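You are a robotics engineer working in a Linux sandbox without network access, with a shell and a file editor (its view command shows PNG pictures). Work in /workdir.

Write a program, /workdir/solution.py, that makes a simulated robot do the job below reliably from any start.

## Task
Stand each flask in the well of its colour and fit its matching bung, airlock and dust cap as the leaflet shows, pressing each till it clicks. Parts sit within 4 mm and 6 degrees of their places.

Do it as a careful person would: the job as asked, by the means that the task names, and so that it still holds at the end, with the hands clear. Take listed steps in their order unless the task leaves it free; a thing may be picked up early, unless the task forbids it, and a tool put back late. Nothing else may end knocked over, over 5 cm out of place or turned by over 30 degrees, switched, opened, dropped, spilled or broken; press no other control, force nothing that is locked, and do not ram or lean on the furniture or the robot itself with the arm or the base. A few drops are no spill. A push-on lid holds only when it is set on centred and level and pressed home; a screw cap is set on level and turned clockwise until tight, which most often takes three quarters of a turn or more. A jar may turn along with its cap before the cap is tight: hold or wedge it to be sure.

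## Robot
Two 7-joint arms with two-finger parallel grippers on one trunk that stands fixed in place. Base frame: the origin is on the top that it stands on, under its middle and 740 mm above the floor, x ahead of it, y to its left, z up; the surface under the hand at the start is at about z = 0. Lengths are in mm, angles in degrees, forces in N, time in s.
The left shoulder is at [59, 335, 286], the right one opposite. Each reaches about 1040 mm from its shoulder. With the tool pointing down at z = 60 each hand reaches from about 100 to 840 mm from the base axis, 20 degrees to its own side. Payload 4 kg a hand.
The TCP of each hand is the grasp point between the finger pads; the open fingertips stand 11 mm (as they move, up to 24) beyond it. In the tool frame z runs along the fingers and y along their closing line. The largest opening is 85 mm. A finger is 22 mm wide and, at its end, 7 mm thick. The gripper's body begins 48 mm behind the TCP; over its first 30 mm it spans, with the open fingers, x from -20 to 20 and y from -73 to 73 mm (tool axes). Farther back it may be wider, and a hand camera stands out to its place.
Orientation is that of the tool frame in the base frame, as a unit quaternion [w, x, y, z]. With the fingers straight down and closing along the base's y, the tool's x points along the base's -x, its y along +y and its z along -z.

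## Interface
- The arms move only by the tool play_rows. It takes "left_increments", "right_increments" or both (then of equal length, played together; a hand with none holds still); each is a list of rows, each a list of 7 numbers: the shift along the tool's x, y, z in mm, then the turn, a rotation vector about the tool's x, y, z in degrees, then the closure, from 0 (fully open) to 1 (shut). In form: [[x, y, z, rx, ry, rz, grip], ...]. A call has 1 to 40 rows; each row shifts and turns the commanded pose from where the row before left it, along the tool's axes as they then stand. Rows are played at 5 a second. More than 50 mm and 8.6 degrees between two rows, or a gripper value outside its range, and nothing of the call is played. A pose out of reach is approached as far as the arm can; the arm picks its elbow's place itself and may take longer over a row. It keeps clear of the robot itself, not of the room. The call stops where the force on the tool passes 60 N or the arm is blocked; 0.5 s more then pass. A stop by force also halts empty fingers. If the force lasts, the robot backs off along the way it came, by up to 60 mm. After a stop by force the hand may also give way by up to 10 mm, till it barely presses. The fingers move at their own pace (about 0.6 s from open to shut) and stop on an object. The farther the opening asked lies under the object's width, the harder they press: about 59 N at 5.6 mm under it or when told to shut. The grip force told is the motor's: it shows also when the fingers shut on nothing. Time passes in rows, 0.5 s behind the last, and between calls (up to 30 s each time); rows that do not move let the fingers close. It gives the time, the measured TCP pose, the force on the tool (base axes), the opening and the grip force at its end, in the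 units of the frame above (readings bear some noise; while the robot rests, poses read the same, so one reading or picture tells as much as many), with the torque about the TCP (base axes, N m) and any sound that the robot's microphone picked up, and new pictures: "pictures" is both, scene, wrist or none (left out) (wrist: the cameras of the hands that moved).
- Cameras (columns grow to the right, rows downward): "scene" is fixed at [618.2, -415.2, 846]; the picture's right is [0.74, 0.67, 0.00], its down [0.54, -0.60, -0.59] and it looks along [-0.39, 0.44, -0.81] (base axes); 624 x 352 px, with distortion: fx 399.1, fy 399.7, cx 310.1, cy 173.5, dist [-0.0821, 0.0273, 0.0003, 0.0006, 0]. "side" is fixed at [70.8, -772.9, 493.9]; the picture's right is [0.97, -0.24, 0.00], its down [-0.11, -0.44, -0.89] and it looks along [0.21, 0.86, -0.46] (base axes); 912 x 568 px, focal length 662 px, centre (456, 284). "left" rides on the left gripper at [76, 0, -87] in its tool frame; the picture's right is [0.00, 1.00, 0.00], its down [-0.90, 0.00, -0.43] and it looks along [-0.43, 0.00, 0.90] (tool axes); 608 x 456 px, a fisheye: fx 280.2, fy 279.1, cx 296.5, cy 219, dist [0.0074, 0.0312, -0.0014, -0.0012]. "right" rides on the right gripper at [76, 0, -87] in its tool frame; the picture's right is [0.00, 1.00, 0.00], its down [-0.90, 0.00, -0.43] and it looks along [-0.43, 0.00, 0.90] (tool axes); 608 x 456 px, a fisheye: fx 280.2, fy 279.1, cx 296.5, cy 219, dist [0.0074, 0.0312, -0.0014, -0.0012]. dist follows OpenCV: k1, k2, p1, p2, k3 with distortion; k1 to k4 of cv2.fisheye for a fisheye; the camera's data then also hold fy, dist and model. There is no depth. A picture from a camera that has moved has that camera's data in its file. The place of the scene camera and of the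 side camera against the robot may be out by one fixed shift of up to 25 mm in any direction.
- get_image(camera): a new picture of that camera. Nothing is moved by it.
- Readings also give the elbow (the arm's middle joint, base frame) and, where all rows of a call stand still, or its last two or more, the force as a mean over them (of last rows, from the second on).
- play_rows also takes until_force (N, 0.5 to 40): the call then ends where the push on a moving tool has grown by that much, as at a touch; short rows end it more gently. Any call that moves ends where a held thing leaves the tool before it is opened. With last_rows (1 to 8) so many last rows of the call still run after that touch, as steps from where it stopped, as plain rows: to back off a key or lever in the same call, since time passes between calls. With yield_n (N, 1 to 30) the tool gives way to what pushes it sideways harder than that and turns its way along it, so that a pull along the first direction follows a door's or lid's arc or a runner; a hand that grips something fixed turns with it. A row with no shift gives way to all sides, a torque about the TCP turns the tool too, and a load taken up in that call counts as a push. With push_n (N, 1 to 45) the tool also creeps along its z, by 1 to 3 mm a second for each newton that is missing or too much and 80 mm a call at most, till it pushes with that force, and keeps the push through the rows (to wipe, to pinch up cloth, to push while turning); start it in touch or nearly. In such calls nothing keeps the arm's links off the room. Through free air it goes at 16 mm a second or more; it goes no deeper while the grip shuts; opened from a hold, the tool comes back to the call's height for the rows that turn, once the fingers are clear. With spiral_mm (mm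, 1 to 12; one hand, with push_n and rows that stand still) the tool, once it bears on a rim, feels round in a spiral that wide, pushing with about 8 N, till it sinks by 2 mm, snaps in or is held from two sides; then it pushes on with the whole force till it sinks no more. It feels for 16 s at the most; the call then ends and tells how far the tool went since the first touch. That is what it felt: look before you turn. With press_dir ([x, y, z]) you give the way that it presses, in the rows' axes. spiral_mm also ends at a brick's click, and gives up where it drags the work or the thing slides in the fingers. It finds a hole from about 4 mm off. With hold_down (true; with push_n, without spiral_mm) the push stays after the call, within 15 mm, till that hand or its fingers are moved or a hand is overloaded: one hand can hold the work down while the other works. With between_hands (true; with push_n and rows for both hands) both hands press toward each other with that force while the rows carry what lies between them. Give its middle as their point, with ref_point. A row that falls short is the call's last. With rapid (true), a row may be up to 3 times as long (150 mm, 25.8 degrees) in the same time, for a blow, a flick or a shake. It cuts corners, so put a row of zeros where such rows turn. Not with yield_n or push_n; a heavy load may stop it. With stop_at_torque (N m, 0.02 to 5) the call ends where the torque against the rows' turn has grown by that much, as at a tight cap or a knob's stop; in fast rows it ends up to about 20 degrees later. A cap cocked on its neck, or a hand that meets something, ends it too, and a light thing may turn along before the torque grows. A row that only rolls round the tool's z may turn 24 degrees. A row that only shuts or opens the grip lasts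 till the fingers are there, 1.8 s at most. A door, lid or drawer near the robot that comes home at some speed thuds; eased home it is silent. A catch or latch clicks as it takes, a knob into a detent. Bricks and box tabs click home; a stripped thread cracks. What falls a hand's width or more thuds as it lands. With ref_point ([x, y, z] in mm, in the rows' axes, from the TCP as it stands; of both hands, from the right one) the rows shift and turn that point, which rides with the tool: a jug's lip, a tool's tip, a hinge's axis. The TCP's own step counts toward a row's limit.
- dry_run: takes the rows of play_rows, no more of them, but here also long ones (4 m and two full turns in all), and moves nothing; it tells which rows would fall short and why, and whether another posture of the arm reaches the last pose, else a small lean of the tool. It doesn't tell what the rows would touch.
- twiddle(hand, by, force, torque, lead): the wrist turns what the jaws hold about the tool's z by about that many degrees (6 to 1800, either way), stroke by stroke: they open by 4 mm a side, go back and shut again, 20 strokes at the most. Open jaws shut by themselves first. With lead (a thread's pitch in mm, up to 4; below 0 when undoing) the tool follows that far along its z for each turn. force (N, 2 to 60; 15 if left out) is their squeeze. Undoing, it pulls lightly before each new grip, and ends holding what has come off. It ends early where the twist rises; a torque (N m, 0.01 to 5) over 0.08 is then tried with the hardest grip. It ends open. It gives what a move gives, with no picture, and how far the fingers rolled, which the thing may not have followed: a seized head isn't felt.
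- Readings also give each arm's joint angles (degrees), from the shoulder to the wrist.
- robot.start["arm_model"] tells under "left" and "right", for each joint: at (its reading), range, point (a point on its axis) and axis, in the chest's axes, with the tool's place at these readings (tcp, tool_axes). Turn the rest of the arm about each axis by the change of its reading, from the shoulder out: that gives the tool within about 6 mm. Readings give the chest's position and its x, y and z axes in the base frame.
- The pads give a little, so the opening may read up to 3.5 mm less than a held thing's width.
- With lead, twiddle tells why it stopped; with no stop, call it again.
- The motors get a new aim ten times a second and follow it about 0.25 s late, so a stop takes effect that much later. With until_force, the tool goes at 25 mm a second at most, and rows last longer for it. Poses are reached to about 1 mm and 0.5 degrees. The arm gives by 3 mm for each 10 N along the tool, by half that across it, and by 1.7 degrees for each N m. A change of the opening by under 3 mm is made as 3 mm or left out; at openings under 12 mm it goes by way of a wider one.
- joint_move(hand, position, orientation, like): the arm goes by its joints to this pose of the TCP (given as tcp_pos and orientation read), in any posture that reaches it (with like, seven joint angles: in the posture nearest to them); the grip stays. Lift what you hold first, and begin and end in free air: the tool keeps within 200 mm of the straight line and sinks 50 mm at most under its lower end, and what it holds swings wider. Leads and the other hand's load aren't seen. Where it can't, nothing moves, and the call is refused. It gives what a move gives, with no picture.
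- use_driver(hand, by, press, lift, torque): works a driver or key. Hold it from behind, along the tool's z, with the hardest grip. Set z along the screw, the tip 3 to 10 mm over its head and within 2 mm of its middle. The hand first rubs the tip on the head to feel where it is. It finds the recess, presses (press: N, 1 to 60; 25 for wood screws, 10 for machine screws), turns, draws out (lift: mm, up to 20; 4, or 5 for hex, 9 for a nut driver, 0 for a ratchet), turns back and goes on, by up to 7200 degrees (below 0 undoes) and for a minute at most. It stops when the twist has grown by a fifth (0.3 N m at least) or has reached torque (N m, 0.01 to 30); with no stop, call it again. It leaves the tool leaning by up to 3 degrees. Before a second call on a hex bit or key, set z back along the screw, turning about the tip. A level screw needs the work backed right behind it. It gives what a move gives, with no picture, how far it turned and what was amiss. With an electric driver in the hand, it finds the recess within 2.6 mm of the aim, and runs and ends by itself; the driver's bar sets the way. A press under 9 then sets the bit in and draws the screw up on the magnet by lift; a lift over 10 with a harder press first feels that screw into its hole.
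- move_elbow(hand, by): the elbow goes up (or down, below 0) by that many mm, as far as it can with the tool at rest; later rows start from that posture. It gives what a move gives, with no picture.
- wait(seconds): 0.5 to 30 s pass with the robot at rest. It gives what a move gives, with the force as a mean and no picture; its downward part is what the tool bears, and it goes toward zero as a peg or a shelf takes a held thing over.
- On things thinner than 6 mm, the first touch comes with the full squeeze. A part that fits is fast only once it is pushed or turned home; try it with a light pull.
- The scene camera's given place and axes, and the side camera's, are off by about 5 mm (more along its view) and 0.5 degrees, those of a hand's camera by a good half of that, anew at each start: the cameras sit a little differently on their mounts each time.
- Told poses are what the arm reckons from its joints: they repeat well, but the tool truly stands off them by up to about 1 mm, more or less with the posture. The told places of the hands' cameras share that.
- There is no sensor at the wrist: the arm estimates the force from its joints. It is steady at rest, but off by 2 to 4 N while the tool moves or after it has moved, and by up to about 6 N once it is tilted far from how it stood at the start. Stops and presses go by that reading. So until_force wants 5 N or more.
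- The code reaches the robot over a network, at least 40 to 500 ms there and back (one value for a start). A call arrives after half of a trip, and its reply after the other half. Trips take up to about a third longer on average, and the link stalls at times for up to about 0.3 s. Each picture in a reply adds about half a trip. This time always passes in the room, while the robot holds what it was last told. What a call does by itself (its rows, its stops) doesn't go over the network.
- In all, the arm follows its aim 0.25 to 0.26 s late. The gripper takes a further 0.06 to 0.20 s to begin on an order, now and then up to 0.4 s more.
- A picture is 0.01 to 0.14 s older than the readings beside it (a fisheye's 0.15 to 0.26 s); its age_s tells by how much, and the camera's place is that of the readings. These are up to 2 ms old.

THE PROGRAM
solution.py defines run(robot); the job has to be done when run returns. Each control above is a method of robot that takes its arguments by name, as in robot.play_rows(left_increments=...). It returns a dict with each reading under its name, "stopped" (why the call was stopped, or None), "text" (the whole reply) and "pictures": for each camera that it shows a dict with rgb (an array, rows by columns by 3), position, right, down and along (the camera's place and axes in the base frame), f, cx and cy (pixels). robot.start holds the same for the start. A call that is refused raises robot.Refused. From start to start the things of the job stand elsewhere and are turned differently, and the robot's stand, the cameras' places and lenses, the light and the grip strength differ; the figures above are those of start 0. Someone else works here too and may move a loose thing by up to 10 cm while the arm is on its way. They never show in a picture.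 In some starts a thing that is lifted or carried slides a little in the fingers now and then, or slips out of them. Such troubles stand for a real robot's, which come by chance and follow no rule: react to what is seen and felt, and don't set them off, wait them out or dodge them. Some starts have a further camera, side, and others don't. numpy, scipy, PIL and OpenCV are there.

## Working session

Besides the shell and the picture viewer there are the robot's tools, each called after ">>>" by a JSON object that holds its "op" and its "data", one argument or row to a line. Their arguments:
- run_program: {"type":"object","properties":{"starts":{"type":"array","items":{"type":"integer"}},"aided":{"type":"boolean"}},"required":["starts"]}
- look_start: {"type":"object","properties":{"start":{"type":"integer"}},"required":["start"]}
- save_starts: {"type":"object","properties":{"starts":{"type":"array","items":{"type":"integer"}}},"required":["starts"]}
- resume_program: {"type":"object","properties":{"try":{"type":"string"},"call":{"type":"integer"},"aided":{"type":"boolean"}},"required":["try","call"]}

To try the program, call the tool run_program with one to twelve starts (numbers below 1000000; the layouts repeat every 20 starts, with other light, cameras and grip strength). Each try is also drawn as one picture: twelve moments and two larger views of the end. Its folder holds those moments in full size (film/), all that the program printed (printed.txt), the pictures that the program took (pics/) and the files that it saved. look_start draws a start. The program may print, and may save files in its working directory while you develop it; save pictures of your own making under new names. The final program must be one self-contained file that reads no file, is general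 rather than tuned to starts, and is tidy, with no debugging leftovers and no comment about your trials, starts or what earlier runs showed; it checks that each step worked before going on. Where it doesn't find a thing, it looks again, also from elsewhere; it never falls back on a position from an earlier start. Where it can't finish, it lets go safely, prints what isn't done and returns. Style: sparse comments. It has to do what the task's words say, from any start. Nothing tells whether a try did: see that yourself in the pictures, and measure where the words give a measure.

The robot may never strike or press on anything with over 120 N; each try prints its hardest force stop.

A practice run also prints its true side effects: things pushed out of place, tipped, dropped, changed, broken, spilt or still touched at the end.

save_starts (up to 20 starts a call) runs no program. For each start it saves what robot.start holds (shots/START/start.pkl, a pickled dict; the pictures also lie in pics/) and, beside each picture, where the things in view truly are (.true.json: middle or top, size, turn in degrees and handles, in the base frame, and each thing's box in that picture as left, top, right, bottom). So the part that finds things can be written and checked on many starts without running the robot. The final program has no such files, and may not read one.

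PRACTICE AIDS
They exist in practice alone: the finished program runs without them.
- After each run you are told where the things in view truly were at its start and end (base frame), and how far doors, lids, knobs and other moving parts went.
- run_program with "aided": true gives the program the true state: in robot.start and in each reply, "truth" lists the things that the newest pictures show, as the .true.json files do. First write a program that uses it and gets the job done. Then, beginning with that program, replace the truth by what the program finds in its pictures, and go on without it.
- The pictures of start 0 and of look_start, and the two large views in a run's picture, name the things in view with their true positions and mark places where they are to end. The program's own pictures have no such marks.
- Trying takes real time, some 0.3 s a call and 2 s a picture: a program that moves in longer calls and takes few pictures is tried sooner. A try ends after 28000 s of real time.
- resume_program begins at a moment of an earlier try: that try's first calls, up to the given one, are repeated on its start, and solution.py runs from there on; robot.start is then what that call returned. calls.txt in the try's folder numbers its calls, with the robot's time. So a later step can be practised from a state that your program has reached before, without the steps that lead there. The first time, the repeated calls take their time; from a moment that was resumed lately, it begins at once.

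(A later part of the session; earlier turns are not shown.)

```bash
cd /workdir && sed -n 19,381p solution.py
```

```text
# ---------------------------------------------------------------- geometry

def norm(v):
    return np.sqrt(np.einsum("...i,...i", v, v))


def unit(v):
    v = np.asarray(v, float)
    return v / np.maximum(norm(v), 1e-12)[..., None]


def turn(axis, degrees):
    """Rotation matrices about the x (0), y (1) or z (2) axis."""
    a = np.radians(np.asarray(degrees, float))
    i, j = (axis + 1) % 3, (axis + 2) % 3
    m = np.zeros(a.shape + (3, 3))
    m[..., axis, axis] = 1
    m[..., i, i] = m[..., j, j] = np.cos(a)
    m[..., j, i] = np.sin(a)
    m[..., i, j] = -np.sin(a)
    return m


def rotvec(radians):
    return Rotation.from_rotvec(radians).as_matrix()


def apply(rot, v):
    return np.einsum("...ij,...j->...i", rot, v)


def transposed(rot):
    return np.swapaxes(rot, -1, -2)


def heading(yaw, tilt=90.0):
    return (turn(2, yaw) @ turn(1, tilt))[..., 2]


def angle_between(a, b):
    return np.degrees(np.arccos(np.clip(np.einsum("...i,...i", unit(a), unit(b)), -1, 1)))


def yaw_of(v):
    return np.degrees(np.arctan2(v[..., 1], v[..., 0]))


def frame_along(axis):
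    """Axes whose z is the given one and whose y is level."""
    return turn(2, yaw_of(axis)) @ turn(1, angle_between(axis, UP))


def least_turn(start, end):
    return rotvec(unit(np.cross(start, end)) * np.radians(angle_between(start, end)))


def tool_down(yaw=0.0, lean=0.0):
    """Fingers down; at yaw 0 the camera is on the robot's side, and a lean points the fingers away from it."""
    return turn(2, yaw) @ turn(1, 180.0 - np.asarray(lean, float))


def grid(*ranges):
    return np.stack(np.meshgrid(*ranges, indexing="ij"), -1).reshape(-1, len(ranges)).astype(float)


def box_distance(excess):
    return norm(np.maximum(excess, 0)) + np.minimum(excess.max(-1), 0)


class Box:
    def __init__(self, centre, half, rot=np.eye(3)):
        self.centre, self.half, self.rot = np.array(centre, float), np.array(half, float), rot
        self.reach = norm(self.half)

    def distance(self, points):
        return box_distance(np.abs((points - self.centre) @ self.rot) - self.half)


class Wedge(Box):
    """A box less what lies above its diagonal, which rises along its own y."""

    def distance(self, points):
        local = (points - self.centre) @ self.rot
        above = local @ unit([0, -self.half[2], self.half[1]])
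        return np.maximum(box_distance(np.abs(local) - self.half), above)


class Cylinder:
    def __init__(self, start, end, radius):
        start, end = np.array(start, float), np.array(end, float)
        self.centre, self.axis = (start + end) / 2, unit(end - start)
        self.half, self.radius = norm(end - start) / 2, radius
        self.reach = np.hypot(self.half, radius)

    def distance(self, points):
        offset = points - self.centre
        along = offset @ self.axis
        across = np.sqrt(np.maximum(np.einsum("...i,...i", offset, offset) - along ** 2, 0)) - self.radius
        along = np.abs(along) - self.half
        return np.hypot(np.maximum(along, 0), np.maximum(across, 0)) + np.minimum(np.maximum(along, across), 0)


class Balls:
    def __init__(self, centres, radii):
        self.centres, self.radii = centres, radii
        self.centre = centres.mean(0)
        self.reach = (norm(centres - self.centre) + radii).max()

    def distance(self, points):
        square = (points ** 2).sum(-1)[..., None] - 2 * points @ self.centres.T + (self.centres ** 2).sum(-1)
        return (np.sqrt(np.maximum(square, 0)) - self.radii).min(-1)


class Voxels:
    def __init__(self, points, step):
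        self.step, self.corner = step, points.min(0) - 15 * step
        cells = np.round((points - self.corner) / step).astype(int)
        empty = np.ones(cells.max(0) + 16, bool)
        empty[tuple(cells.T)] = False
        self.field = step * (ndimage.distance_transform_edt(empty) - ndimage.distance_transform_edt(~empty))
        self.centre = points.mean(0)
        self.reach = norm(points - self.centre).max()

    def distance(self, points):
        return ndimage.map_coordinates(self.field, np.moveaxis((points - self.corner) / self.step, -1, 0), order=1, mode="nearest")


def clearance(solids, centres, radii, most=40.0, table=0.0):
    """Least gap of each set of balls (..., n, 3) to the solids and the table, capped at most."""
    gaps = np.minimum(centres[..., 2] - radii - table, most).reshape(-1)
    points = centres.reshape(-1, 3)
    radii = np.broadcast_to(radii, centres.shape[:-1]).reshape(-1)
    square = np.einsum("ij,ij->i", points, points)
    for solid in solids:
        away = square - 2 * points @ solid.centre + solid.centre @ solid.centre
        near = np.flatnonzero(away < (solid.reach + radii + most) ** 2)
        gaps[near] = np.minimum(gaps[near], solid.distance(points[near]) - radii[near])
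    return gaps.reshape(centres.shape[:-1]).min(-1)


# ---------------------------------------------------------------- the robot's body

PAD_LENGTH, PAD_HALF_WIDTH, FULL_OPENING = 37.5, 11.0, 85.0
CAMERA_IN_TOOL = np.array([76.0, 0.0, -87.0])
MAST = [
    Cylinder([0, 0, 0], [0, 0, 46], 47),
    Box([0, 0, 62], [42, 32, 18]),
    Box([-5, 0, 93], [80, 25, 13]),
    Cylinder([-5, 0, 90], [-260, 0, 900], 27),
    Cylinder([-60, 0, 580], [-60, 0, 1100], 120),
]
MAST_BERTH = 34.0   # the robot keeps its links this much farther from the mast


def fingertip_reach(opening):
    """How far the fingertips stand beyond the TCP."""
    return np.sqrt(57.5 ** 2 - (np.asarray(opening) / 2 - 5.7) ** 2) - 33.0


def finger_balls(opening):
    """Both fingers with their links, as balls (x, y, z, radius) in the tool frame."""
    face, tip = opening / 2, fingertip_reach(opening)
    balls = []
    for x in (-10, -3.5, 3.5, 10):
        balls += [(x, face + 1, tip - z, 1) for z in (1, 7, 14, 21, 28, 36)] + [(x, face + 6, tip - z, 1) for z in (1, 7)]
    balls += [(x, face + 10.5, tip - z, 3) for x in (-5, 0, 5) for z in (9, 15, 21, 27, 34)]
    knuckle, root = np.array([face + 26, tip - 51]), np.array([55 + 7 * min(1, opening / 60), -63.5 - 0.28 * opening])
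    for x in (-6.5, 6.5):
        balls += [(x, face + 9, tip - 42, 7), (x, face + 17, tip - 48, 7)]
        balls += [(x, *(knuckle + share * (root - knuckle)), 7.5) for share in (0, 0.25, 0.5, 0.75, 1)]
    for x, share in itertools.product((-12, 12), (0.0, 0.3, 0.6)):
        balls.append((x, face + 7 + share * (6 - face), tip - 45 - share * (tip + 32), 7.5))
    balls = np.array(balls, float)
    return np.vstack([balls, balls * [1, -1, 1, 1]])


BODY_BALLS = np.array(
    [(0, y, -64, 18) for y in (-20, 0, 20)] + [(0, y, -84, 21) for y in (-24, 0, 24)]
    + [(20 * np.cos(a), 20 * np.sin(a), -111, 19) for a in np.arange(8) * np.pi / 4]
    + [(0, 0, z, 41) for z in (-135, -165, -195, -225)] + [(0, 0, -265, 52), (0, 0, -310, 60)]
    + [(-44, y, z, 15) for y in (-7, 7) for z in (-89, -109)]
    + [(82, 0, -97, 21), (54, 0, -113, 12)] + [(x, y, -151, 20) for x, y in ((66, -30), (66, 0), (66, 30), (44, -22), (44, 22))],
    float)


@functools.lru_cache(64)
def tool_balls(opening):
    return np.vstack([finger_balls(opening), BODY_BALLS])


def rough_tool_balls(opening):
    tip = fingertip_reach(opening)
    finger = [(opening / 2 + 5, tip - 9, 15), (opening / 2 + 6, tip - 28, 15), (opening / 2 + 17, tip - 50, 22), (50, -72, 27)]
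    return np.vstack([BODY_BALLS, [(0, side * y, z, radius) for side in (-1, 1) for y, z, radius in finger]])


def placed(balls, position, rot):
    """Centres of balls that ride with poses (...,), as (..., n, 3)."""
    return position[..., None, :] + balls[:, :3] @ transposed(rot)


class Arm:
    """Kinematics of one arm. A posture is seven joint angles; the third one picks the elbow's place."""

    LINK_RADII = np.array([56, 54, 54, 58, 68, 52, 48, 48], float)

    def __init__(self, model, chest):
        points = np.vstack([model["point"], model["tcp"]]) + chest
        axes = unit(model["axis"])
        for i, angle in enumerate(model["at"]):
            back = rotvec(-np.radians(angle) * axes[i])
            points[i + 1:] = points[i] + (points[i + 1:] - points[i]) @ back.T
            axes[i + 1:] = axes[i + 1:] @ back.T
        self.sign = np.sign(axes[:, 1] + axes[:, 2])
        self.low, self.high = np.array(model["range"]).T
        self.shoulder = np.array([*points[0, :2], points[1, 2]])
        self.upper = np.array([0, points[2, 1] - points[0, 1], points[3, 2] - points[1, 2]])
        self.fore = np.array([0, points[4, 1] - points[2, 1], points[5, 2] - points[3, 2]])
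        self.hand = points[7, 2] - points[5, 2]
        self.side = np.sign(self.shoulder[1])
        self.parked = np.array([20 * self.side * self.sign[0], -25, 0, 70, 0, 100, 0])
        self.random = np.random.default_rng(0)
        self.column = self.trunk(0)

    def trunk(self, margin):
        foot = self.shoulder * [1, 1, 0]
        return [Cylinder(foot, foot + 240 * UP, 47.5 + margin), Balls(self.shoulder[None], np.array([70.0 + margin]))]

    def forward(self, posture):
        """TCP, tool axes, elbow and wrist."""
        q = np.moveaxis(np.asarray(posture) * self.sign, -1, 0)
        rot = turn(2, q[0]) @ turn(1, q[1])
        elbow = self.shoulder + apply(rot, self.upper)
        rot = rot @ turn(2, q[2]) @ turn(1, q[3])
        wrist = elbow + apply(rot, self.fore)
        rot = rot @ turn(2, q[4]) @ turn(1, q[5]) @ turn(2, q[6] + 180)
        return wrist + self.hand * rot[..., 2], rot, elbow, wrist

    def inverse(self, position, rot, swivel, flip):
        """Postures with the elbow up; flip (+1 or -1) is the side to which the wrist bends. NaN out of reach."""
        goal = position - self.hand * rot[..., 2] - self.shoulder
        q3 = np.radians(swivel * self.sign[2])
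        (_, o1, l1), (_, o2, l2) = self.upper, self.fore
        a, b = 2 * l1 * l2, 2 * o1 * l2 * np.sin(q3)
        c = norm(goal) ** 2 - o1 ** 2 - o2 ** 2 - l1 ** 2 - l2 ** 2 - 2 * o1 * o2 * np.cos(q3)
        with np.errstate(invalid="ignore"):
            q3, q4 = np.broadcast_arrays(np.degrees(q3), np.degrees(np.arctan2(b, a) + np.arccos(c / np.hypot(a, b))))
            bend = turn(2, q3) @ turn(1, q4)
            v = self.upper + apply(bend, self.fore)
            ahead = np.sqrt(goal[..., 0] ** 2 + goal[..., 1] ** 2 - v[..., 1] ** 2)
        q1 = np.degrees(np.arctan2(goal[..., 1], goal[..., 0]) - np.arctan2(v[..., 1], ahead))
        q2 = np.degrees(np.arctan2(ahead, goal[..., 2]) - np.arctan2(v[..., 0], v[..., 2]))
        w = transposed(turn(2, q1) @ turn(1, q2) @ bend) @ rot
        q5 = np.degrees(np.arctan2(flip * w[..., 1, 2], flip * w[..., 0, 2]))
        q6 = flip * np.degrees(np.arccos(np.clip(w[..., 2, 2], -1, 1)))
        q7 = np.degrees(np.arctan2(flip * w[..., 2, 1], -flip * w[..., 2, 0])) - 180
        posture = np.stack(np.broadcast_arrays(q1, q2, q3, q4, q5, q6, q7), -1) * self.sign
        return (posture + 180) % 360 - 180

    def slack(self, posture):
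        """How far a posture is from the nearest joint's end."""
        return np.nan_to_num(np.minimum(posture - self.low, self.high - posture).min(-1), nan=-999)

    def link_centres(self, elbow, wrist):
        upper = [self.shoulder + s * (elbow - self.shoulder) for s in (0.25, 0.45, 0.65, 0.83, 1.0)]
        return np.stack(upper + [elbow + s * (wrist - elbow) for s in (0.28, 0.52, 0.76)], -2)

    def solids(self, posture, balls, margin=0.0):
        """The arm, and the balls that ride with its tool."""
        position, rot, elbow, wrist = self.forward(posture)
        return [Balls(self.link_centres(elbow, wrist), self.LINK_RADII + margin), Balls(placed(balls, position, rot), balls[:, 3] + margin)]

    def gap(self, posture, solids, balls):
        """Least gap of the arm, and of the balls that ride with its tool, to the solids and to the arm itself."""
        position, rot, elbow, wrist = self.forward(posture)
        tool, links = placed(balls, position, rot), self.link_centres(elbow, wrist)
        to_upper_arm = norm(tool[..., None, :] - links[..., None, :4, :]) - self.LINK_RADII[:4] - balls[:, 3:]
        return np.min([clearance(solids + self.column, tool, balls[:, 3]),
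                       clearance(solids, links, self.LINK_RADII) - 10,
                       clearance(MAST[:-1], links, self.LINK_RADII + MAST_BERTH, table=-np.inf),
                       to_upper_arm.min((-1, -2))], axis=0)

    def postures(self, position, rot):
        """All tried ways to reach poses (...,), as (..., ways, 7)."""
        swivel, flip = grid(np.arange(-75, 76, 15), (1, -1)).T
        return self.inverse(position[..., None, :], rot[..., None, :, :], swivel, flip)

    def strain(self, posture):
        """A cost for awkward postures: near a joint's end, with a straight wrist or elbow, the elbow far out, or across the mast."""
        slack, inward = self.slack(posture), -np.sign(self.parked[0]) * posture[..., 0]
        cost = np.maximum(25 - slack, 0) * 3 + np.maximum(25 - np.abs(posture[..., 5]), 0) * 2 + np.abs(posture[..., 2]) * 0.3
        cost += np.maximum(inward - 70, 0) * 2
        return np.where(slack > 5, cost + np.maximum(75 - posture[..., 3], 0) ** 2 / 22, np.inf)

    def shifted(self, posture, shifts):
        position, rot = self.forward(posture)[:2]
        return self.inverse(position + shifts, rot, posture[2], np.sign(posture[5]))

    def route(self, start, goal, solids, balls, margin=14.0):
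        """Postures to pass on a clear way from start to goal, or None."""
        ends = self.gap(np.array([start, goal]), solids, balls)

        def advance(a, b):
            """The farthest clear posture on the line from a to b."""
            steps = np.linspace(a, b, int(np.abs(b - a).max() / 2) + 2)
            near_ends = [gap - 1 + 0.4 * np.abs(steps - end).max(-1) for gap, end in zip(ends, (start, goal))]
            needed, count = np.minimum(np.minimum(*near_ends), margin), len(steps)
            for stride in (5, 1):
                tight = self.gap(steps[:count:stride], solids, balls) < needed[:count:stride]
                count = max(stride * tight.argmax(), 1) if tight.any() else count
            return b if count == len(steps) else steps[int(0.8 * (count - 1))]

        def clear(a, b):
            return advance(a, b) is b

        def exits(end):
            return [[end]] + [[end, q] for q in self.shifted(end, np.outer((60, 130, 220), UP))
                              if self.slack(q) > 3 and np.abs(q - end).max() < 70 and clear(end, q)]

        def duration(path):
            return sum(np.abs(b - a).max() + 15 for a, b in zip(path, path[1:]))

        if clear(start, goal):
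            return [goal]
        trees = exits(start), exits(goal)
        for out, back in sorted(itertools.product(*trees), key=lambda pair: duration(pair[0] + pair[1][::-1]))[1:]:
            if clear(out[-1], back[-1]):
                return out[1:] + back[::-1]
        path = self.join(trees, advance)
        if path is None:
            return None
        short, last = [], 0
        while last < len(path) - 1:
            last = next(i for i in range(len(path) - 1, last, -1) if i == last + 1 or clear(path[last], path[i]))
            short.append(path[last])
        return short

    def join(self, trees, advance):
        """Grows two trees of paths at random till they meet; gives the path from root to root, or None."""
        roots = np.array([tree[0][0] for tree in trees] + [[*self.parked[:4], *trees[0][0][0][4:]]])
        spread, weights = np.array([35, 15, 30, 20, 50, 50, 40]), np.array([1, 1.2, 0.6, 1, 0.4, 0.5, 0.2])
        low, high = np.maximum(roots.min(0) - spread, self.low + 8), np.minimum(roots.max(0) + spread, self.high - 8)

        def grow(tree, aim):
            path = tree[norm((np.array([path[-1] for path in tree]) - aim) * weights).argmin()]
            step = advance(path[-1], aim)
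            if step is not aim and np.abs(step - path[-1]).max() < 5:
                return None
            tree.append(path + [step])
            return step

        for count in range(1500):
            grown, other = trees[count % 2], trees[1 - count % 2]
            node = grown[self.random.integers(len(grown))][-1]
            aim = self.shifted(node, self.random.normal(size=3) * 120)
            if count % 4 < 2 or self.slack(aim) < 8 or np.abs(aim - node).max() > 100:
                aim = self.random.uniform(low, high)
            step = grow(grown, aim)
            if step is not None and grow(other, step) is step:
                return trees[0][-1] + trees[1][-1][-2::-1]
        return None
```

```bash
cd /workdir && sed -n 497,773p solution.py
```

```text
# ---------------------------------------------------------------- pictures

BOARD_COLOUR = np.array([0.80, 0.70, 0.555])


def ramp(value, zero, one):
    return np.clip((value - zero) / (one - zero), 0, 1)


class Camera:
    """What is learnt of a hand's camera: its colour balance and how it sits on its mount."""

    def __init__(self):
        self.gain = np.array([1.05, 1.04, 1.03]) / 255
        self.mount = np.zeros(6)
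        self.doubt = np.array([1.8, 1.8, 4.0, 0.22, 0.22, 0.22])


class View:
    def __init__(self, camera, picture, robot, fingers):
        self.camera, self.picture, self.robot, self.fingers = camera, picture, robot, fingers
        self.told = np.array(picture["position"], float)
        self.told_axes = Rotation.from_matrix(np.column_stack([picture[k] for k in ("right", "down", "along")])).as_matrix()
        self.layers = {}

    origin = property(lambda self: self.told + self.told_axes @ self.camera.mount[:3])
    axes = property(lambda self: self.told_axes @ rotvec(np.radians(self.camera.mount[3:])))

    def project(self, points):
        lens = self.picture
        local = ((points - self.origin) @ self.axes).astype(np.float32)
        across = np.maximum(np.hypot(local[..., 0], local[..., 1]), 1e-6)
        angle = np.arctan2(across, local[..., 2])
        scale = angle * np.polyval(np.float32([*lens["dist"][3::-1], 1]), np.minimum(angle, 1.3) ** 2) / across
        return local[..., 0] * scale * lens["f"] + lens["cx"], local[..., 1] * scale * lens["fy"] + lens["cy"]

    def sharpness(self, point):
        """From 0 to 1, how much this view can tell about a place."""
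        offset = point - self.origin
        return ramp(unit(offset) @ self.told_axes[:, 2], 0.4, 0.6) * np.minimum(1, 340 / norm(offset)) ** 3

    def sample(self, points, *names):
        """The layers' values where the points show; zero outside the picture."""
        count = points[..., 0].size
        maps = [np.resize(m, (count // 512 + 1, 512)) for m in self.project(points.reshape(-1, 3))]
        self.layers = self.layers or self.classify()
        values = [cv2.remap(self.layers[name], *maps, cv2.INTER_LINEAR).reshape(maps[0].size, -1)[:count] for name in names]
        return [v.reshape(points.shape) / np.float32(20000) if name == "rgb" else v.reshape(points.shape[:-1]) / np.float32(255)
                for name, v in zip(names, values)]

    def classify(self):
        sharp = self.picture["rgb"] * np.float32(self.camera.gain)
        soft = cv2.GaussianBlur(sharp, (0, 0), 0.7)
        hue, saturation, value = cv2.split(cv2.cvtColor(soft, cv2.COLOR_RGB2HSV))
        red, green, blue = cv2.split(soft)
        hue = (hue + 60) % 360 - 60
        vivid = ramp(saturation * value, 0.035, 0.07)
        lit = ramp(value, 0.12, 0.2)

        def hues(low, high, edge):
            return ramp(hue, low - edge, low + edge) * ramp(hue, high + edge, high - edge)

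        layers = {
            "red": hues(-30, 17 + 9 * ramp(saturation, 0.55, 0.8), 4) * ramp(saturation, 0.22, 0.36) * ramp(red - green, 0.06, 0.11),
            "green": hues(58, 158, 6) * ramp(saturation, 0.12, 0.2) * vivid * ramp(green - red, 0.0, 0.025),
            "yellow": hues(28, 56, 4) * ramp((2 * green - red - blue) / (green + 0.25), 0.11, 0.19) * ramp(saturation, 0.35, 0.5),
            "cloth": hues(162, 197, 5) * ramp(saturation, 0.25, 0.4) * ramp(green - red, 0.02, 0.05),
            "paper": ramp(saturation, 0.22, 0.15) * ramp(value, 0.3, 0.45) * ramp(red - blue, -0.03, 0.0),
            "pale": ramp(saturation, 0.55, 0.2) * lit,
        }
        layers["paint"] = np.minimum(sum(layers[name] for name in COLOURS), 1)
        coloured = np.maximum(layers["paint"], layers["cloth"])
        layers["slate"] = ramp(blue - red, -0.02, 0.01) * ramp(value, 0.05, 0.12) * (1 - coloured)
        layers["wood"] = hues(21, 50, 4) * ramp(saturation, 0.18, 0.26) * lit * (1 - coloured)
        layers["seen"] = np.maximum(lit, coloured)
        layers["matt"] = layers["seen"] * (1 - 0.7 * layers["paper"] * (1 - coloured))
        return {name: np.uint8(layer * 255) for name, layer in layers.items()} | {"rgb": np.uint16(sharp * 20000)}


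# ---------------------------------------------------------------- fitting parts to pictures

def miss(kind, centre, axis, points, directions):
    """How far rays pass outside the coloured outline of parts (..., 3), as (..., rays); negative inside."""
    middle = points[:1].sum(0)
    points, directions, centre, axis = (np.float32(v) for v in (points - middle, directions, centre - middle, axis))
    cos = axis @ directions.T
    sin = np.sqrt(np.maximum(1 - cos ** 2, 1e-5))
    up = axis @ points.T - (axis * centre).sum(-1)[..., None]
    ahead = (points * directions).sum(-1) - centre @ directions.T
    along = (up - cos * ahead) / sin
    across = ((axis @ np.cross(points, directions).T - np.cross(axis, centre) @ directions.T) / sin) ** 2
    cos = np.maximum(np.abs(cos), 0.02)
    gap = np.float32(np.inf)
    for radius, low, high in kind.painted:
        beyond = np.abs(along - ((low + high) / 2 - kind.middle) * sin) - (high - low) / 2 * sin
        stretched = (np.maximum(beyond, 0) / cos) ** 2
        size = np.sqrt(across + stretched)
        rim = (size - radius) * (size + 1e-3) / (np.sqrt(across + stretched / cos ** 2) + 1e-3)
        gap = np.minimum(gap, np.maximum(rim, beyond - radius * cos))
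    return gap


def screen(view, centre, radius, step):
    """A square of points through the centre that faces the camera, and its two axes."""
    axes = frame_along(centre - view.origin)[:, :2].T
    ticks = np.arange(-radius, radius + step / 2, step)
    return (centre + grid(ticks, ticks) @ axes).reshape(len(ticks), len(ticks), 3), axes


def unhidden(view, points, solids):
    middle, back = points.mean(0), unit(view.origin - points)[:, None]
    far, spread, free = max(norm(view.origin - middle) - 30, 21), norm(points - middle).max(), True
    for group, steps in (([*solids, *view.robot, *view.fingers], np.arange(20, far, 12.0)), (view.fingers, np.arange(2, 40, 3.0))):
        line = middle + unit(view.origin - middle) * steps[:, None]
        near = [solid for solid in group if solid.distance(line).min() < spread]
        free = free & (clearance(near, points[:, None] + back * steps[:, None], 0.0, most=0.0, table=-np.inf) > -0.5)
    return free & (points[:, 2] + 20 * back[:, 0, 2] > -1)


class Rays:
    """Rays past a place, each with its vote for or against a part of a colour, less those to known things of that colour."""

    def __init__(self, views, colour, centre, radius, step, solids, known, mark, labelled):
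        rays = [np.zeros((0, 9))]
        for view in views:
            if view.sharpness(centre) < 0.1:
                continue
            points = screen(view, centre, radius, step)[0].reshape(-1, 3)
            points = points[norm(points - centre) < radius]
            directions = unit(points - view.origin)
            own, wood, paper, seen = view.sample(points, colour, "wood", "paper", "seen")
            against = wood + 0.5 * np.maximum(seen - own - wood - paper, 0) + paper * (0.1 if labelled else 0.5)
            weight = view.sharpness(centre) * step ** 2 * unhidden(view, points, solids)
            on_stand = points + directions * ((STAND_TOP - points[:, 2]) / np.minimum(directions[:, 2], -1e-3))[:, None]
            weight = weight * (mark.distance(on_stand) > 2.5)
            for other in known:
                weight = weight * (miss(other.kind, other.centre, other.axis, points, directions) > 1.5)
            rays.append(np.column_stack([points, directions, own * weight, against * weight, seen * weight])[seen * weight > 0])
        rays = np.random.default_rng(0).permutation(np.vstack(rays))
        self.points, self.directions, (self.own, self.against, self.seen) = rays[:, :3], rays[:, 3:6], np.float32(rays[:, 6:].T)
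        self.step = step

    def gain(self, kind, centres, axes, count):
        inside = np.clip(0.5 - miss(kind, centres, axes, self.points[:count], self.directions[:count]) / self.step, 0, 1)
        return inside @ (self.own - self.against)[:count]

    def match(self, part):
        """From 0 to 1, how well the part's outline and the patch of its colour agree; and the area in sight."""
        if len(self.points) == 0:
            return 0.0, 0.0
        gap = miss(part.kind, part.centre, part.axis, self.points, self.directions)
        inside = np.clip(0.5 - gap / self.step, 0, 1)
        spill = ((1 - inside) * (gap < 9)) @ self.own
        return float(inside @ self.own / (inside @ (self.own + self.against) + spill + 20)), float(inside @ self.seen)


def rough_fit(rays, part, spread, swing, frame=np.eye(3), count=400):
    """Random search round a guess; spread (mm) and swing (degrees) are given along the frame's axes."""
    random = np.random.default_rng(0)
    centres, axes = part.centre[None], part.axis[None]
    for shrink in (1, 0.45, 0.25, 0.12, 0.06):
        parents = random.integers(len(centres), size=count)
        turns = random.normal(size=(count, 3)) * np.radians(swing) * shrink ** 1.4
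        shifts = random.normal(size=(count, 3)) * spread * shrink ** 0.7
        centres = np.vstack([centres, centres[parents] + shifts @ frame.T])
        axes = np.vstack([axes, apply(rotvec(turns @ frame.T), axes[parents])])
        centres[:, 2] = np.maximum(centres[:, 2], part.kind.hang(axes[:, 2]) - 3)
        best = np.argsort(-rays.gain(part.kind, centres, axes, int(1300 / shrink ** 0.4)))[:max(3, int(30 * shrink))]
        centres, axes, count = centres[best], axes[best], max(count * 2 // 3, 60)
    return replace(part, centre=centres[0], axis=axes[0])


def wires(view, part, solids):
    """Points of the part's rims and flanks that the view has in sight, their outward normals and their weights."""
    kind = part.kind
    ring = heading(np.arange(0, 360, 7.5)) @ frame_along(part.axis).T
    points, tangents, outward = [], [], []
    for radius, height in kind.rims:
        radial = ring[::1 if radius > 12 else 2]
        points.append(part.at(height) + radius * radial)
        tangents.append(np.cross(part.axis, radial) * radius * 2 * np.pi / len(radial))
        outward.append(radial)
    for ((r0, h0), (r1, h1)), sign in itertools.product(kind.flanks, (-1, 1)):
        count = int((h1 - h0) / 2.5) + 1
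        shares = (np.arange(count) + 0.5) / count
        to_camera = view.origin - part.at(h0)
        to_camera -= to_camera @ part.axis * part.axis
        lean = min(r0 / max(norm(to_camera), 1e-6), 1)
        radial = lean * unit(to_camera) + sign * np.sqrt(1 - lean ** 2) * np.cross(part.axis, unit(to_camera))
        points.append(part.at(h0 + shares * (h1 - h0)) + np.outer(r0 + shares * (r1 - r0), radial))
        tangents.append(np.tile(((h1 - h0) * part.axis + (r1 - r0) * radial) / count * (lean < 1), (count, 1)))
        outward.append(np.tile(radial, (count, 1)))
    points, tangents, outward = np.vstack(points), np.vstack(tangents), np.vstack(outward)
    back = unit(view.origin - points)
    normals = np.cross(tangents, back)
    normals *= np.sign((normals * outward).sum(-1))[:, None]
    itself = [Cylinder(part.at(low), part.at(high), radius) for radius, low, high in kind.painted]
    way = points[:, None] + back[:, None] * np.array([1.5, 3, 5, 8, 12, 17, 23, 30, 40, 50, 65, 80])[:, None]
    sight = (np.min([solid.distance(way) for solid in itself], (0, 2)) > -0.3) & unhidden(view, points, solids)
    weights = norm(normals) * sight * view.sharpness(part.centre)
    return points[weights > 0.02], unit(normals[weights > 0.02]), weights[weights > 0.02]


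class Edges:
    """For each wire point, how much the pictures look like an edge at offsets (mm) along its normal."""

    def __init__(self, views, part, reach, solids):
        self.step = 0.3 if reach < 4 else 0.5
        self.offsets = np.arange(-reach - 4, reach + 4, self.step)
        rows = [np.zeros((0, 8 + len(self.offsets)))]
        for view in views:
            points, normals, weights = wires(view, part, solids) if view.sharpness(part.centre) > 0.1 else ([], [], [])
            if len(points) == 0:
                continue
            pixel = max(norm(part.centre - view.origin) / view.picture["f"], 0.15 * reach)
            own, rgb, seen = view.sample(points[:, None] + normals[:, None] * self.offsets[:, None], part.colour, "rgb", "seen")
            slope = ndimage.gaussian_filter1d(rgb, 0.6 * pixel / self.step, axis=1, order=1, mode="nearest") * pixel / self.step
            slope = norm(slope) / (norm(rgb) + 0.25)
            half = max(int(2.5 * pixel / self.step), 1)
            inner, outer = (ndimage.correlate1d(own, np.repeat(side, [half, 1, half]) / half, mode="nearest")
                            for side in ([1, 0, 0], [0, 0, 1]))
            gap = miss(part.kind, part.centre, part.axis, points, unit(points - view.origin))[:, None]
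            suits = np.where(gap > 1, 0.5, np.where(gap > -1, np.maximum(inner - outer, 0), np.maximum(inner, outer)))
            floor = 0.7 if part.kind is FLASK else 0.25
            response = slope / (slope + 0.05) * (floor + (1 - floor) * suits)
            weights = weights * (seen[:, :len(self.offsets) // 2].max(1) > 0.3)
            levers = np.radians(np.cross(points - part.centre, normals))
            rows.append(np.column_stack([normals, levers, weights, np.full(len(points), pixel), response]))
        rows = np.vstack(rows)
        self.slopes, self.weights, self.pixels, self.response = rows[:, :6], rows[:, 6], rows[:, 7], rows[:, 8:]

    def score(self, changes):
        """Summed response after small changes (..., shift and turn) of the pose."""
        cells = np.clip(np.rint((changes @ self.slopes.T - self.offsets[0]) / self.step), 0, len(self.offsets) - 1).astype(int)
        return self.response[np.arange(len(self.weights)), cells] @ self.weights

    def nearest(self, change):
        """How far the nearest edge lies from each point after a change, and how far to trust that."""
        now = found = self.slopes @ change
        for _ in range(2):
            window = np.exp(-0.5 * ((self.offsets - found[:, None]) / (1.3 * self.pixels[:, None])) ** 2)
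            share = self.response ** 4 * window + 1e-12
            found = share @ self.offsets / share.sum(1)
        strength = (self.response * share).sum(1) / share.sum(1)
        return found - now, self.weights * strength ** 2 / (1 + ((found - now) / self.pixels) ** 2) / (self.pixels ** 2 + 0.3)


def fine_fit(part, views, spread, swing, frame=np.eye(3), solids=(), reaches=(5, 2.5)):
    """Moves a part onto the edges in the views, and tells how clear those are.

    The guess holds to within spread (mm) and swing (degrees) along the frame's axes.
    """
    doubt = np.concatenate([np.broadcast_to(spread, 3), np.broadcast_to(swing, 3)]) + 1e-3
    both = np.kron(np.eye(2), frame)
    random, total, fit, clarity = np.random.default_rng(0), np.zeros(6), part, 0.0
    for reach in reaches:
        edges = Edges(views, fit, reach, solids)
        if edges.weights.sum() < 15:
            return part, 0.0
        edges.slopes = edges.slopes @ both
        scale = np.minimum(doubt, np.repeat([reach / 2, np.degrees(reach / part.kind.extent) / 1.5], 3))
        best = np.zeros((1, 6))
        for shrink in (1, 0.6, 0.35, 0.2):
            tries = np.vstack([best, best[random.integers(len(best), size=300)] + random.normal(size=(300, 6)) * scale * shrink])
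            best = tries[np.argsort(0.5 * (((total + tries) / doubt) ** 2).sum(-1) - edges.score(tries))[:10]]
        change = best[0]
        for _ in range(4):
            errors, weights = edges.nearest(change)
            change = change + np.linalg.solve(edges.slopes.T * weights @ edges.slopes + np.diag(doubt ** -2.0),
                                              edges.slopes.T @ (weights * errors) - (total + change) / doubt ** 2)
        total, clarity = total + change, edges.score(change) / edges.weights.sum()
        shift, twist = (both @ change).reshape(2, 3)
        fit = replace(fit, centre=fit.centre + shift, axis=rotvec(np.radians(twist)) @ fit.axis)
    return fit, float(clarity)


# ---------------------------------------------------------------- what is where
```

```bash
cd /workdir && sed -n 773,1153p solution.py
```

```text
# ---------------------------------------------------------------- what is where

TABLE_X, TABLE_Y = np.arange(-120, 800, 3.0), np.arange(-780, 740, 3.0)


def agreement(views, points, *names, among="seen"):
    """For each layer, the share of the views that show it at the points."""
    sums = np.zeros((len(names) + 1, len(points)), np.float32)
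    for view in views:
        weight = view.sharpness(points)
        near = np.flatnonzero(weight > 0.05)
        if len(near):
            sums[:, near] += np.array(view.sample(points[near], *names, among)) * weight[near]
    return sums[:-1] / (sums[-1] + 0.1)


def border(half, inset, count=60):
    x, y = half - inset
    corners = np.array([(x, y), (-x, y), (-x, -y), (x, -y), (x, y)])
    lengths = np.cumsum([0, x, y, x, y])
    return np.column_stack([np.interp(np.linspace(0, lengths[-1], count, endpoint=False), lengths, c) for c in corners.T])


def find_spot(views, pattern, xs, ys, yaws):
    """Best place and score of a pattern: (layer, height, points that should show it, points that should not)."""
    maps = [agreement(views, grid(TABLE_X, TABLE_Y, [z]), name).reshape(len(TABLE_X), -1) for name, z, _, _ in pattern]

    def lookup(image, spots, points):
        x, y = np.moveaxis(spots[:, None, :2] + points @ transposed(turn(2, spots[:, 2])[:, :2, :2]), -1, 0)
        return cv2.remap(image, np.float32(y - TABLE_Y[0]) / 3, np.float32(x - TABLE_X[0]) / 3, cv2.INTER_LINEAR).mean(1)

    spots, step = grid(xs, ys, yaws), np.array([v[1] - v[0] for v in (xs, ys, yaws)], float)
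    for _ in range(6):
        scores = np.concatenate([np.mean([lookup(image, chunk, yes) - lookup(image, chunk, no)
                                          for image, (_, _, yes, no) in zip(maps, pattern)], 0)
                                 for chunk in np.array_split(spots, len(spots) // 10000 + 1)])
        best, step = spots[np.argsort(-scores)[:8]], step / 2
        spots = np.unique((best[:, None] + grid(*[(-1, 0, 1)] * 3) * step).reshape(-1, 3), axis=0)
    return Spot(*best[0]), scores.max()


def mark_centre(view, stand, along, colour):
    """Where a view shows the middle of a well's mark, in the camera's axes; None unless all of it shows."""
    us, vs = np.arange(-44, 44.1, 0.5), np.arange(-16, 16.1, 0.5)
    points = stand.point(grid(us + along, vs + MARK_OFFSET, [STAND_TOP])).reshape(len(us), len(vs), 3)
    shown = view.sample(points, colour)[0]
    blobs, count = ndimage.label(shown > 0.3)
    if count == 0 or view.sharpness(points.mean((0, 1))) < 0.5:
        return None
    blob = blobs == 1 + np.bincount(blobs.ravel())[1:].argmax()
    length, width = np.sqrt(12 * stand.local(points[blob])[:, :2].var(0))
    if not (60.5 < length < 66.5 and 8.5 < width < 14.5):
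        return None
    return (np.average(points[blob], 0, shown[blob]) - view.origin) @ view.axes


def mark_offset(view, stand, along, sight):
    """How far from its reckoned place a view shows a well's mark."""
    ray = view.axes @ sight
    return view.origin + ray * (STAND_TOP - view.origin[2]) / ray[2] - stand.point([along, MARK_OFFSET, STAND_TOP])


class Scene:
    def __init__(self):
        self.board = self.stand = self.leaflet = None
        self.wells = {}
        self.supports, self.cloth = [], []
        self.parts = {}
        self.fitted = set()
        self.mirages = []

    def walls(self):
        """The ends of the table, with a margin that is given up as far as a part is seen to lie in it."""
        corner = np.array([self.board.x + 440, self.board.y + 585] if self.board else [700, 555])
        x, y = np.minimum(np.vstack([corner] + [part.skin()[:, :2] for part in self.parts.values()]).max(0), corner + 20)
        return [Box([x + 500, 0, 500], [500, 3000, 1500]), Box([0, y + 500, 500], [3000, 500, 1500]),
                Box([400, corner[1] - 1750, 0], [600, 500, 200])]

    def leaflet_solids(self):
        half = np.array([LEAFLET_HALF_WIDTH, LEAFLET_RUN / 2, LEAFLET_HEIGHT / 2])
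        return [Wedge(self.leaflet.point([0, half[1], half[2]]), half, self.leaflet.rot),
                self.leaflet.box([0, LEAFLET_RUN + 25, 60], [LEAFLET_HALF_WIDTH, 30, 60])]

    def solids(self, without=()):
        """All that is in the way, less the parts with these keys."""
        if self.stand is None:
            return MAST + self.walls() + [Wedge([500, 0, 135], [450, 75, 140], turn(2, -90)), Box([650, 0, 0], [75, 450, 275]),
                                          Box([300, 0, 0], [300, 700, 140])]
        loose = [solid for key, part in self.parts.items() if key not in without for solid in part.solids()]
        return MAST + self.walls() + self.leaflet_solids() + self.supports + self.cloth + loose

    def well(self, colour):
        return self.stand.point([self.wells[colour], 0, 0])

    def seated(self, kind, colour):
        return Part(kind, colour, self.well(colour) + (kind.seat + kind.middle) * UP, UP)

    def find_stand(self, views):
        """The stand, the place of each colour's well on it, and a score. A known stand whose marks show where they were is kept."""
        def mark(along):
            return grid(along + np.array([-22, 0, 22]), [MARK_OFFSET])

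        def shown(stand, along):
            return agreement(views, stand.point(np.column_stack([mark(along), np.full(3, STAND_TOP)])), *COLOURS).mean(1)

        if self.stand is not None and len({along for _, along, _ in self.sights(views, self.stand)}) > 1:
            return self.stand, self.wells, 1.0
        places = np.array([-1, 0, 1]) * WELL_PITCH
        marks = {colour: mark(along) for colour, along in self.wells.items()} or {"paint": np.vstack([mark(along) for along in places])}
        stand, score = find_spot(
            views, [("slate", STAND_TOP, border(STAND_HALF, 14, 24), border(STAND_HALF, -10, 24))]
            + [(layer, STAND_TOP, points, points * [1, -1]) for layer, points in marks.items()],
            np.arange(120, 600, 9), np.arange(-380, 450, 9), np.arange(0, 360, 5))
        order = optimize.linear_sum_assignment([-shown(stand, along) for along in places])[1]
        return stand, self.wells or {COLOURS[colour]: along for colour, along in zip(order, places)}, score

    def sights(self, views, stand):
        """Where the views show whole marks near their reckoned places."""
        sights = [(view, along, mark_centre(view, stand, along, colour)) for view in views for colour, along in self.wells.items()]
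        return [sight for sight in sights if sight[2] is not None]

    def stand_offset(self, views):
        """How far from its reckoned place the views show the stand; a sight tells nothing along its own line."""
        weights, pull = np.diag([0.8, 0.8, 0.3]), np.zeros(3)
        for view, along, sight in self.sights(views, self.stand):
            ray = unit(view.axes @ sight)
            across = np.eye(3) - np.outer(ray, ray)
            weights, pull = weights + across, pull + across @ mark_offset(view, self.stand, along, sight)
        return np.linalg.solve(weights, pull)

    def find_fixtures(self, views):
        """Finds board, stand, leaflet and cloth; tells whether they all showed."""
        board, board_score = find_spot(
            views, [("pale", BOARD_TOP, np.vstack([border(BOARD_HALF, i) for i in (3, 9)]),
                     np.vstack([border(BOARD_HALF, -i) for i in (3, 9)]))],
            np.arange(150, 470, 8), np.arange(-200, 280, 8), np.arange(-114, -65, 3))
        self.balance(views, board)
        stand, wells, stand_score = self.find_stand(views)
        foot, ends = np.linspace(-200, 200, 30), np.array([-1, 1]) * LEAFLET_HALF_WIDTH
        sides = [("paper", z, grid(np.outer(ends, (0.96, 0.98)).ravel(), [z * LEAFLET_RUN / LEAFLET_HEIGHT]),
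                  grid(np.outer(ends, (1.02, 1.04)).ravel(), [z * LEAFLET_RUN / LEAFLET_HEIGHT])) for z in (20, 50, 90)]
        leaflet, leaflet_score = find_spot(
            views, [("paper", 3, grid(foot, (3, 8)), grid(foot, (-3, -8)))] * 3 + sides,
            np.arange(330, 660, 6), np.arange(-280, 300, 9), np.arange(-120, -59, 2))
        if board_score < 0.08 or stand_score < 0.35 or leaflet_score < 0.2:
            return False
        self.board, self.leaflet, self.wells = board, leaflet, wells
        self.stand = self.calibrate(views, stand)
        self.supports = [board.box([0, 0, 0], [*BOARD_HALF, BOARD_TOP]), board.box([232.5, 25, 0], [57.5, 60, RACK_TOP]),
                         self.stand.box([0, 0, 0], [*STAND_HALF, STAND_TOP])]
        self.parts |= {key: self.seated(*key) for key in self.fitted}
        self.find_cloth(views)
        return True

    @staticmethod
    def balance(views, board):
        points = board.point(grid(np.arange(-300, 301, 15), np.arange(-120, 121, 15), [BOARD_TOP]))
        for camera in {view.camera for view in views}:
            own = [view for view in views if view.camera is camera]
            shown = np.vstack([rgb[wood > 0.5] for rgb, wood in (view.sample(points, "rgb", "wood") for view in own)])
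            if len(shown) > 300:
                camera.gain = camera.gain * BOARD_COLOUR / np.median(shown, 0)
                for view in own:
                    view.layers = {}

    def calibrate(self, views, stand):
        """Adjusts the stand's place and the cameras' mounts till all views agree on the marks."""
        cameras, sights = list({view.camera: 0 for view in views}), self.sights(views, stand)
        start = np.concatenate([[stand.x, stand.y, stand.yaw]] + [camera.mount for camera in cameras])
        doubt = np.concatenate([[5, 5, 3]] + [camera.doubt for camera in cameras])

        def errors(values):
            for camera, mount in zip(cameras, values[3:].reshape(-1, 6)):
                camera.mount = mount
            misses = [mark_offset(view, Spot(*values[:3]), along, sight)[:2] / 0.55 for view, along, sight in sights]
            return np.concatenate([np.arcsinh(misses).ravel(), (values - start) / doubt])

        best = optimize.least_squares(errors, start, diff_step=None, x_scale=doubt).x
        errors(best)
        for camera in cameras:
            if sum(sight[0].camera is camera for sight in sights) > 6:
                camera.doubt = np.repeat([0.2, 0.03], 3)
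        return Spot(*best[:3])

    def find_cloth(self, views):
        floor = grid(TABLE_X, TABLE_Y, [3])
        floor = floor[(agreement(views, floor, "cloth")[0] > 0.5) & (floor[:, 0] > self.board.x - 400)]
        points = (floor[:, None] + np.multiply.outer(np.arange(0, 120, 3), UP)).reshape(-1, 3)
        points = points[agreement(views, points, "cloth")[0] > 0.7] if len(floor) > 100 else []
        self.cloth = [Voxels(points, 3.0)] if len(points) > 100 else []

    def screens(self, part):
        """What may hide a part from a camera."""
        flasks = [Cylinder(other.at(3), other.at(84), 27) for key, other in self.parts.items() if key != part.key and other.kind is FLASK]
        fittings = [solid for key, other in self.parts.items() if key in self.fitted and other.colour != part.colour and other.kind is not FLASK
                    for solid in other.solids()]
        return MAST + self.supports + self.leaflet_solids() + flasks + fittings

    def rays(self, views, part, margin, step=None):
        known = [other for (kind, colour), other in self.parts.items() if colour == part.colour and kind is not part.kind]
        mark = self.stand.box([self.wells[part.colour], MARK_OFFSET, STAND_TOP], [*MARK_HALF, 0])
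        return Rays(views, part.colour, part.centre, part.kind.extent + margin, step or part.kind.extent / 11,
                    self.screens(part), known, mark, part.kind is FLASK)

    def floor(self, point):
        """The height of the surface under a point."""
        return max([0.0] + [box.half[2] for box in self.supports if box.distance(point * [1, 1, 0]) < 0])

    def rest_poses(self, part):
        """The ways in which a part may lie still near this pose."""
        kind, yaw, poses = part.kind, yaw_of(part.axis), []
        for floor in {self.floor(part.centre + 7 * side) for side in heading(np.arange(0, 360, 90))}:
            holed = (kind, floor) in ((FLASK, STAND_TOP), (AIRLOCK, RACK_TOP))
            poses += [replace(part, axis=heading(yaw + back, tilt), centre=np.array([*part.centre[:2], floor + height]))
                      for tilt, height in kind.rests + holed * ((0, kind.middle - kind.entry),)
                      for back in ((0, 180) if tilt % 180 else (0,))]
        return [pose for pose in poses if abs(pose.centre[2] - part.centre[2]) < 8 + 0.25 * kind.extent]

    def rests(self, part):
        return any(norm(rest.centre - part.centre) < 1.5 and angle_between(rest.axis, part.axis) < 1 for rest in self.rest_poses(part))

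    def leans(self, part):
        """Whether a part touches two things or more, as one does that lies aslant."""
        skin = part.skin()
        others = [other.solids() for key, other in self.parts.items() if key != part.key]
        groups = [[solid] for solid in self.supports + self.cloth] + [self.leaflet_solids(), MAST] + others
        gaps = [skin[:, 2].min()] + [min(solid.distance(skin).min() for solid in group) for group in groups]
        return np.sum(np.array(gaps) < 3.5) > 1 and min(gaps[:4]) > -5

    def wrong_way(self, views, cap):
        """Whether a cap's pose has its ends mixed up: the top shows even, the hollow end with a dark inner wall."""
        ring = heading(np.arange(0, 360, 15)) @ frame_along(cap.axis).T
        disc, votes = np.multiply.outer(np.sqrt(np.linspace(10, 190, 10)), ring).reshape(-1, 3), 0.01 * cap.axis[2]
        for view in views:
            side = unit(view.origin - cap.centre) @ cap.axis
            face = cap.at(CAP.length * (side > 0)) + disc
            rgb, own, seen = view.sample(face, "rgb", cap.colour, "seen")
            if abs(side) > 0.25 and own.sum() > 0.95 * seen.sum() > 0.7 * len(face) and unhidden(view, face, self.screens(cap)).all():
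                dark, bright = np.percentile(rgb.sum(-1), (12, 75))
                votes += view.sharpness(cap.centre) * np.sign(side) * np.clip(dark / bright - 0.6, -0.2, 0.2)
        return votes < 0

    def outline_fit(self, views, guess):
        """The pose near a guessed place whose outline suits the patch of its colour best, and how well it does."""
        rays = self.rays(views, guess, 14)
        if len(rays.points) < 50:
            return guess, 0.0
        part = rough_fit(rays, guess, guess.kind.extent / 7, 120)
        return part, rays.match(part)[0]

    def best_pose(self, views, loose):
        """Tries the rest poses near an outline fit and free ones; the best and its score."""
        rays, screens, fits = self.rays(views, loose, 14, loose.kind.extent / 14), self.screens(loose), []
        least = rays.match(loose)[0] - 0.15
        for rest in self.rest_poses(loose):
            rest = rough_fit(rays, rest, np.array([3, 3, 0]), (0, 0, 40), count=100)
            if rays.match(rest)[0] > least:
                rest, clarity = fine_fit(rest, views, (10, 10, 0.2), (0, 0, 20), solids=screens)
                sunk = clearance(self.supports, rest.skin(), 0.0) < -4 and rest.axis[2] < 0.99
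                fits.append((rest, clarity * (0.7 if sunk else 1)))
        for way in (loose, loose.reversed()):
            way, clarity = fine_fit(rough_fit(rays, way, 2, 12, count=100), views, 20, 30, solids=screens, reaches=(5, 3, 2))
            apart = all(angle_between(way.axis, rest.axis) > 7 or norm(way.centre - rest.centre) > 5 for rest, _ in fits)
            fits.append((way, clarity * (0.95 if apart and self.leans(way) else 0.75)))
        fits = [(way, clarity * (0.6 if way.kind is CAP and self.wrong_way(views, way) else 1)) for way, clarity in fits]
        return max(((way, np.sqrt(clarity) * rays.match(way)[0]) for way, clarity in fits), key=lambda fit: fit[1])

    def missing(self):
        return len(self.parts) < len(KINDS) * len(COLOURS)

    def forget(self, views, near, radius):
        """Drops the loose parts near a place, and the fitted ones that the views show to be gone."""
        for key, part in list(self.parts.items()):
            if key in self.fitted:
                match, area = self.rays(views, part, 14).match(part)
                if match > 0.15 or area < 300:
                    continue
                self.fitted.remove(key)
            elif norm((part.centre - near)[:2]) > radius:
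                continue
            del self.parts[key]

    def denies(self, views, part):
        """Whether the views show that a part is not at a pose: neither its colour nor its edges single that pose out."""
        match, area = self.rays(views, part, 14).match(part)
        if match > 0.7 or area < 150:
            return False
        here, *beside = (fine_fit(replace(part, centre=part.centre + shift), views, (2, 2, 0.5), 0.5, solids=self.screens(part), reaches=(3,))[1]
                         for shift in (0, *14 * heading(np.arange(0, 360, 60))))
        return here < max(0.22, 1.08 * max(beside))

    def sits(self, part, within=3.5):
        """Whether a part stands in its place, though maybe not pressed home."""
        off = part.at([0, part.kind.length]) - self.seated(*part.key).at([0, part.kind.length])
        return norm(off[:, :2]).max() < within and np.abs(off[:, 2]).max() < max(0.5 * part.kind.entry, within)

    def refined(self, views, part):
        """A known part's pose from close views."""
        spread, swing = ((3, 3, 0.2), (0, 0, 5)) if self.rests(part) else (2, 4)
        return fine_fit(part, views, spread, swing, solids=self.screens(part), reaches=(4, 2))[0]

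    def berths(self, part):
        """Poses on free, level ground in which a part may be set down, the better ones first."""
        xs, ys = np.arange(-160, 170, 20) + self.board.x, np.arange(-420, 430, 20) + self.board.y
        points = grid(xs, ys, [20])
        things = [solid for solid in self.solids(without=[part.key]) if solid is not self.supports[0]]
        room = clearance(things, points[:, None], 0.0, most=90, table=-np.inf) - part.kind.extent
        level = np.abs(box_distance(np.abs(self.board.local(points)[:, :2]) - BOARD_HALF)) > part.kind.extent + 8
        merit = np.where(level & (room > 15), room - 0.05 * norm(points - [self.board.x, self.board.y, 0]), -np.inf)
        spots = []
        while len(spots) < 4 and merit.max() > -np.inf:
            spots.append(points[merit.argmax()])
            merit[norm(points - spots[-1]) < 70] = -np.inf
        for tilt, height in part.kind.rests:
            for spot, yaw in itertools.product(spots, (0, 180, 90, 270, 45, 135, 225, 315) if tilt else (0,)):
                if tilt < 100 and tilt != 63:
                    yield replace(part, centre=np.array([*spot[:2], self.floor(spot) + height]), axis=heading(yaw, tilt))

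    def find_parts(self, views):
        """Looks for all parts whose place is not known."""
        for (under, kind), colour in itertools.product(zip(KINDS, KINDS[1:]), COLOURS):
            if (under, colour) in self.fitted and (kind, colour) not in self.parts:
                part, score = self.identify(views, colour, [kind], self.seated(kind, colour).centre + 6 * UP)
                if score > 0.42 and part.centre[2] > kind.seat + kind.middle - 5:
                    self.parts[part.key] = part
        xs, ys = np.arange(-390, 440, 6) + self.board.x, np.arange(-700, 600, 6) + self.board.y
        points = grid(xs, ys, (7, 15, 23, 31, 40, 50, 60, 70))
        over = clearance(self.supports + self.cloth, points[:, None], 0.0)
        free = (over > 3) & (clearance(MAST, points[:, None], 0.0) > 3) & (
            clearance(self.leaflet_solids(), points[:, None] + UP * 5, 0.0) > 10)
        shown = dict(zip(COLOURS, agreement(views, points, *COLOURS, among="matt") * free))
        for kinds, blur, highest in (([FLASK], (7, 7, 3), 70), ([BUNG, AIRLOCK, CAP], (3, 3, 1), 32)):
            for colour in COLOURS:
                known = [solid for part in self.parts.values() for solid in part.solids()]
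                heat = shown[colour] ** 2 * (clearance(known, points[:, None] + UP * 0.1, 0.0) > 5)
                heat = ndimage.uniform_filter(heat.reshape(len(xs), len(ys), -1), blur).ravel() * (over < highest)
                self.pick_out(views, colour, [kind for kind in kinds if (kind, colour) not in self.parts], points, heat)

    def identify(self, views, colour, kinds, seed):
        """Which of the kinds lies at a place: its pose and score."""
        views = sorted(views, key=lambda view: -view.sharpness(seed) * view.sample(seed[None], "seen")[0][0])[:8]
        outlines = sorted((self.outline_fit(views, Part(kind, colour, seed, UP)) for kind in kinds), key=lambda fit: -fit[1])
        best = outlines[0][0], 0.0
        for loose, match in outlines:
            if match > max(0.45, outlines[0][1] - 0.15, best[1] / 0.75):
                best = max(best, self.best_pose(views, loose), key=lambda fit: fit[1])
        return best

    def pick_out(self, views, colour, kinds, points, heat):
        """Tries the hottest places in turn; doubtful ones are tried again once the clear ones are known."""
        doubtful = []
        for _ in range(len(kinds) + 4):
            if heat.max() < 0.12 or not kinds:
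                break
            seed = points[heat.argmax()]
            part, score = self.identify(views, colour, kinds, seed)
            score -= 0.12 * (self.doubts(part) > 0)
            heat[norm(points - seed) < 25] = 0
            if score > (0.4 if part.kind is FLASK else 0.52):
                kinds = self.accept(part, kinds)
                heat[np.min([solid.distance(points) for solid in part.solids()], 0) < 16] = 0
            elif score > 0.28:
                doubtful.append((score, seed))
        for _, seed in sorted(doubtful, key=lambda entry: -entry[0]):
            if kinds:
                part, score = self.identify(views, colour, kinds, seed)
                kinds = self.accept(part, kinds) if score > 0.33 else kinds

    def doubts(self, part):
        """How often a close look has failed to confirm a part at this place."""
        return sum(other.colour == part.colour and norm(other.centre - part.centre) < 25 for other in self.mirages)

    def accept(self, part, kinds):
        taken = self.supports + [solid for other in self.parts.values() for solid in other.solids()]
        if clearance(taken, part.centre[None], 0.0) < 3:
            return kinds
        self.parts[part.key] = part
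        return [kind for kind in kinds if kind is not part.kind]


# ---------------------------------------------------------------- planning grasps
```

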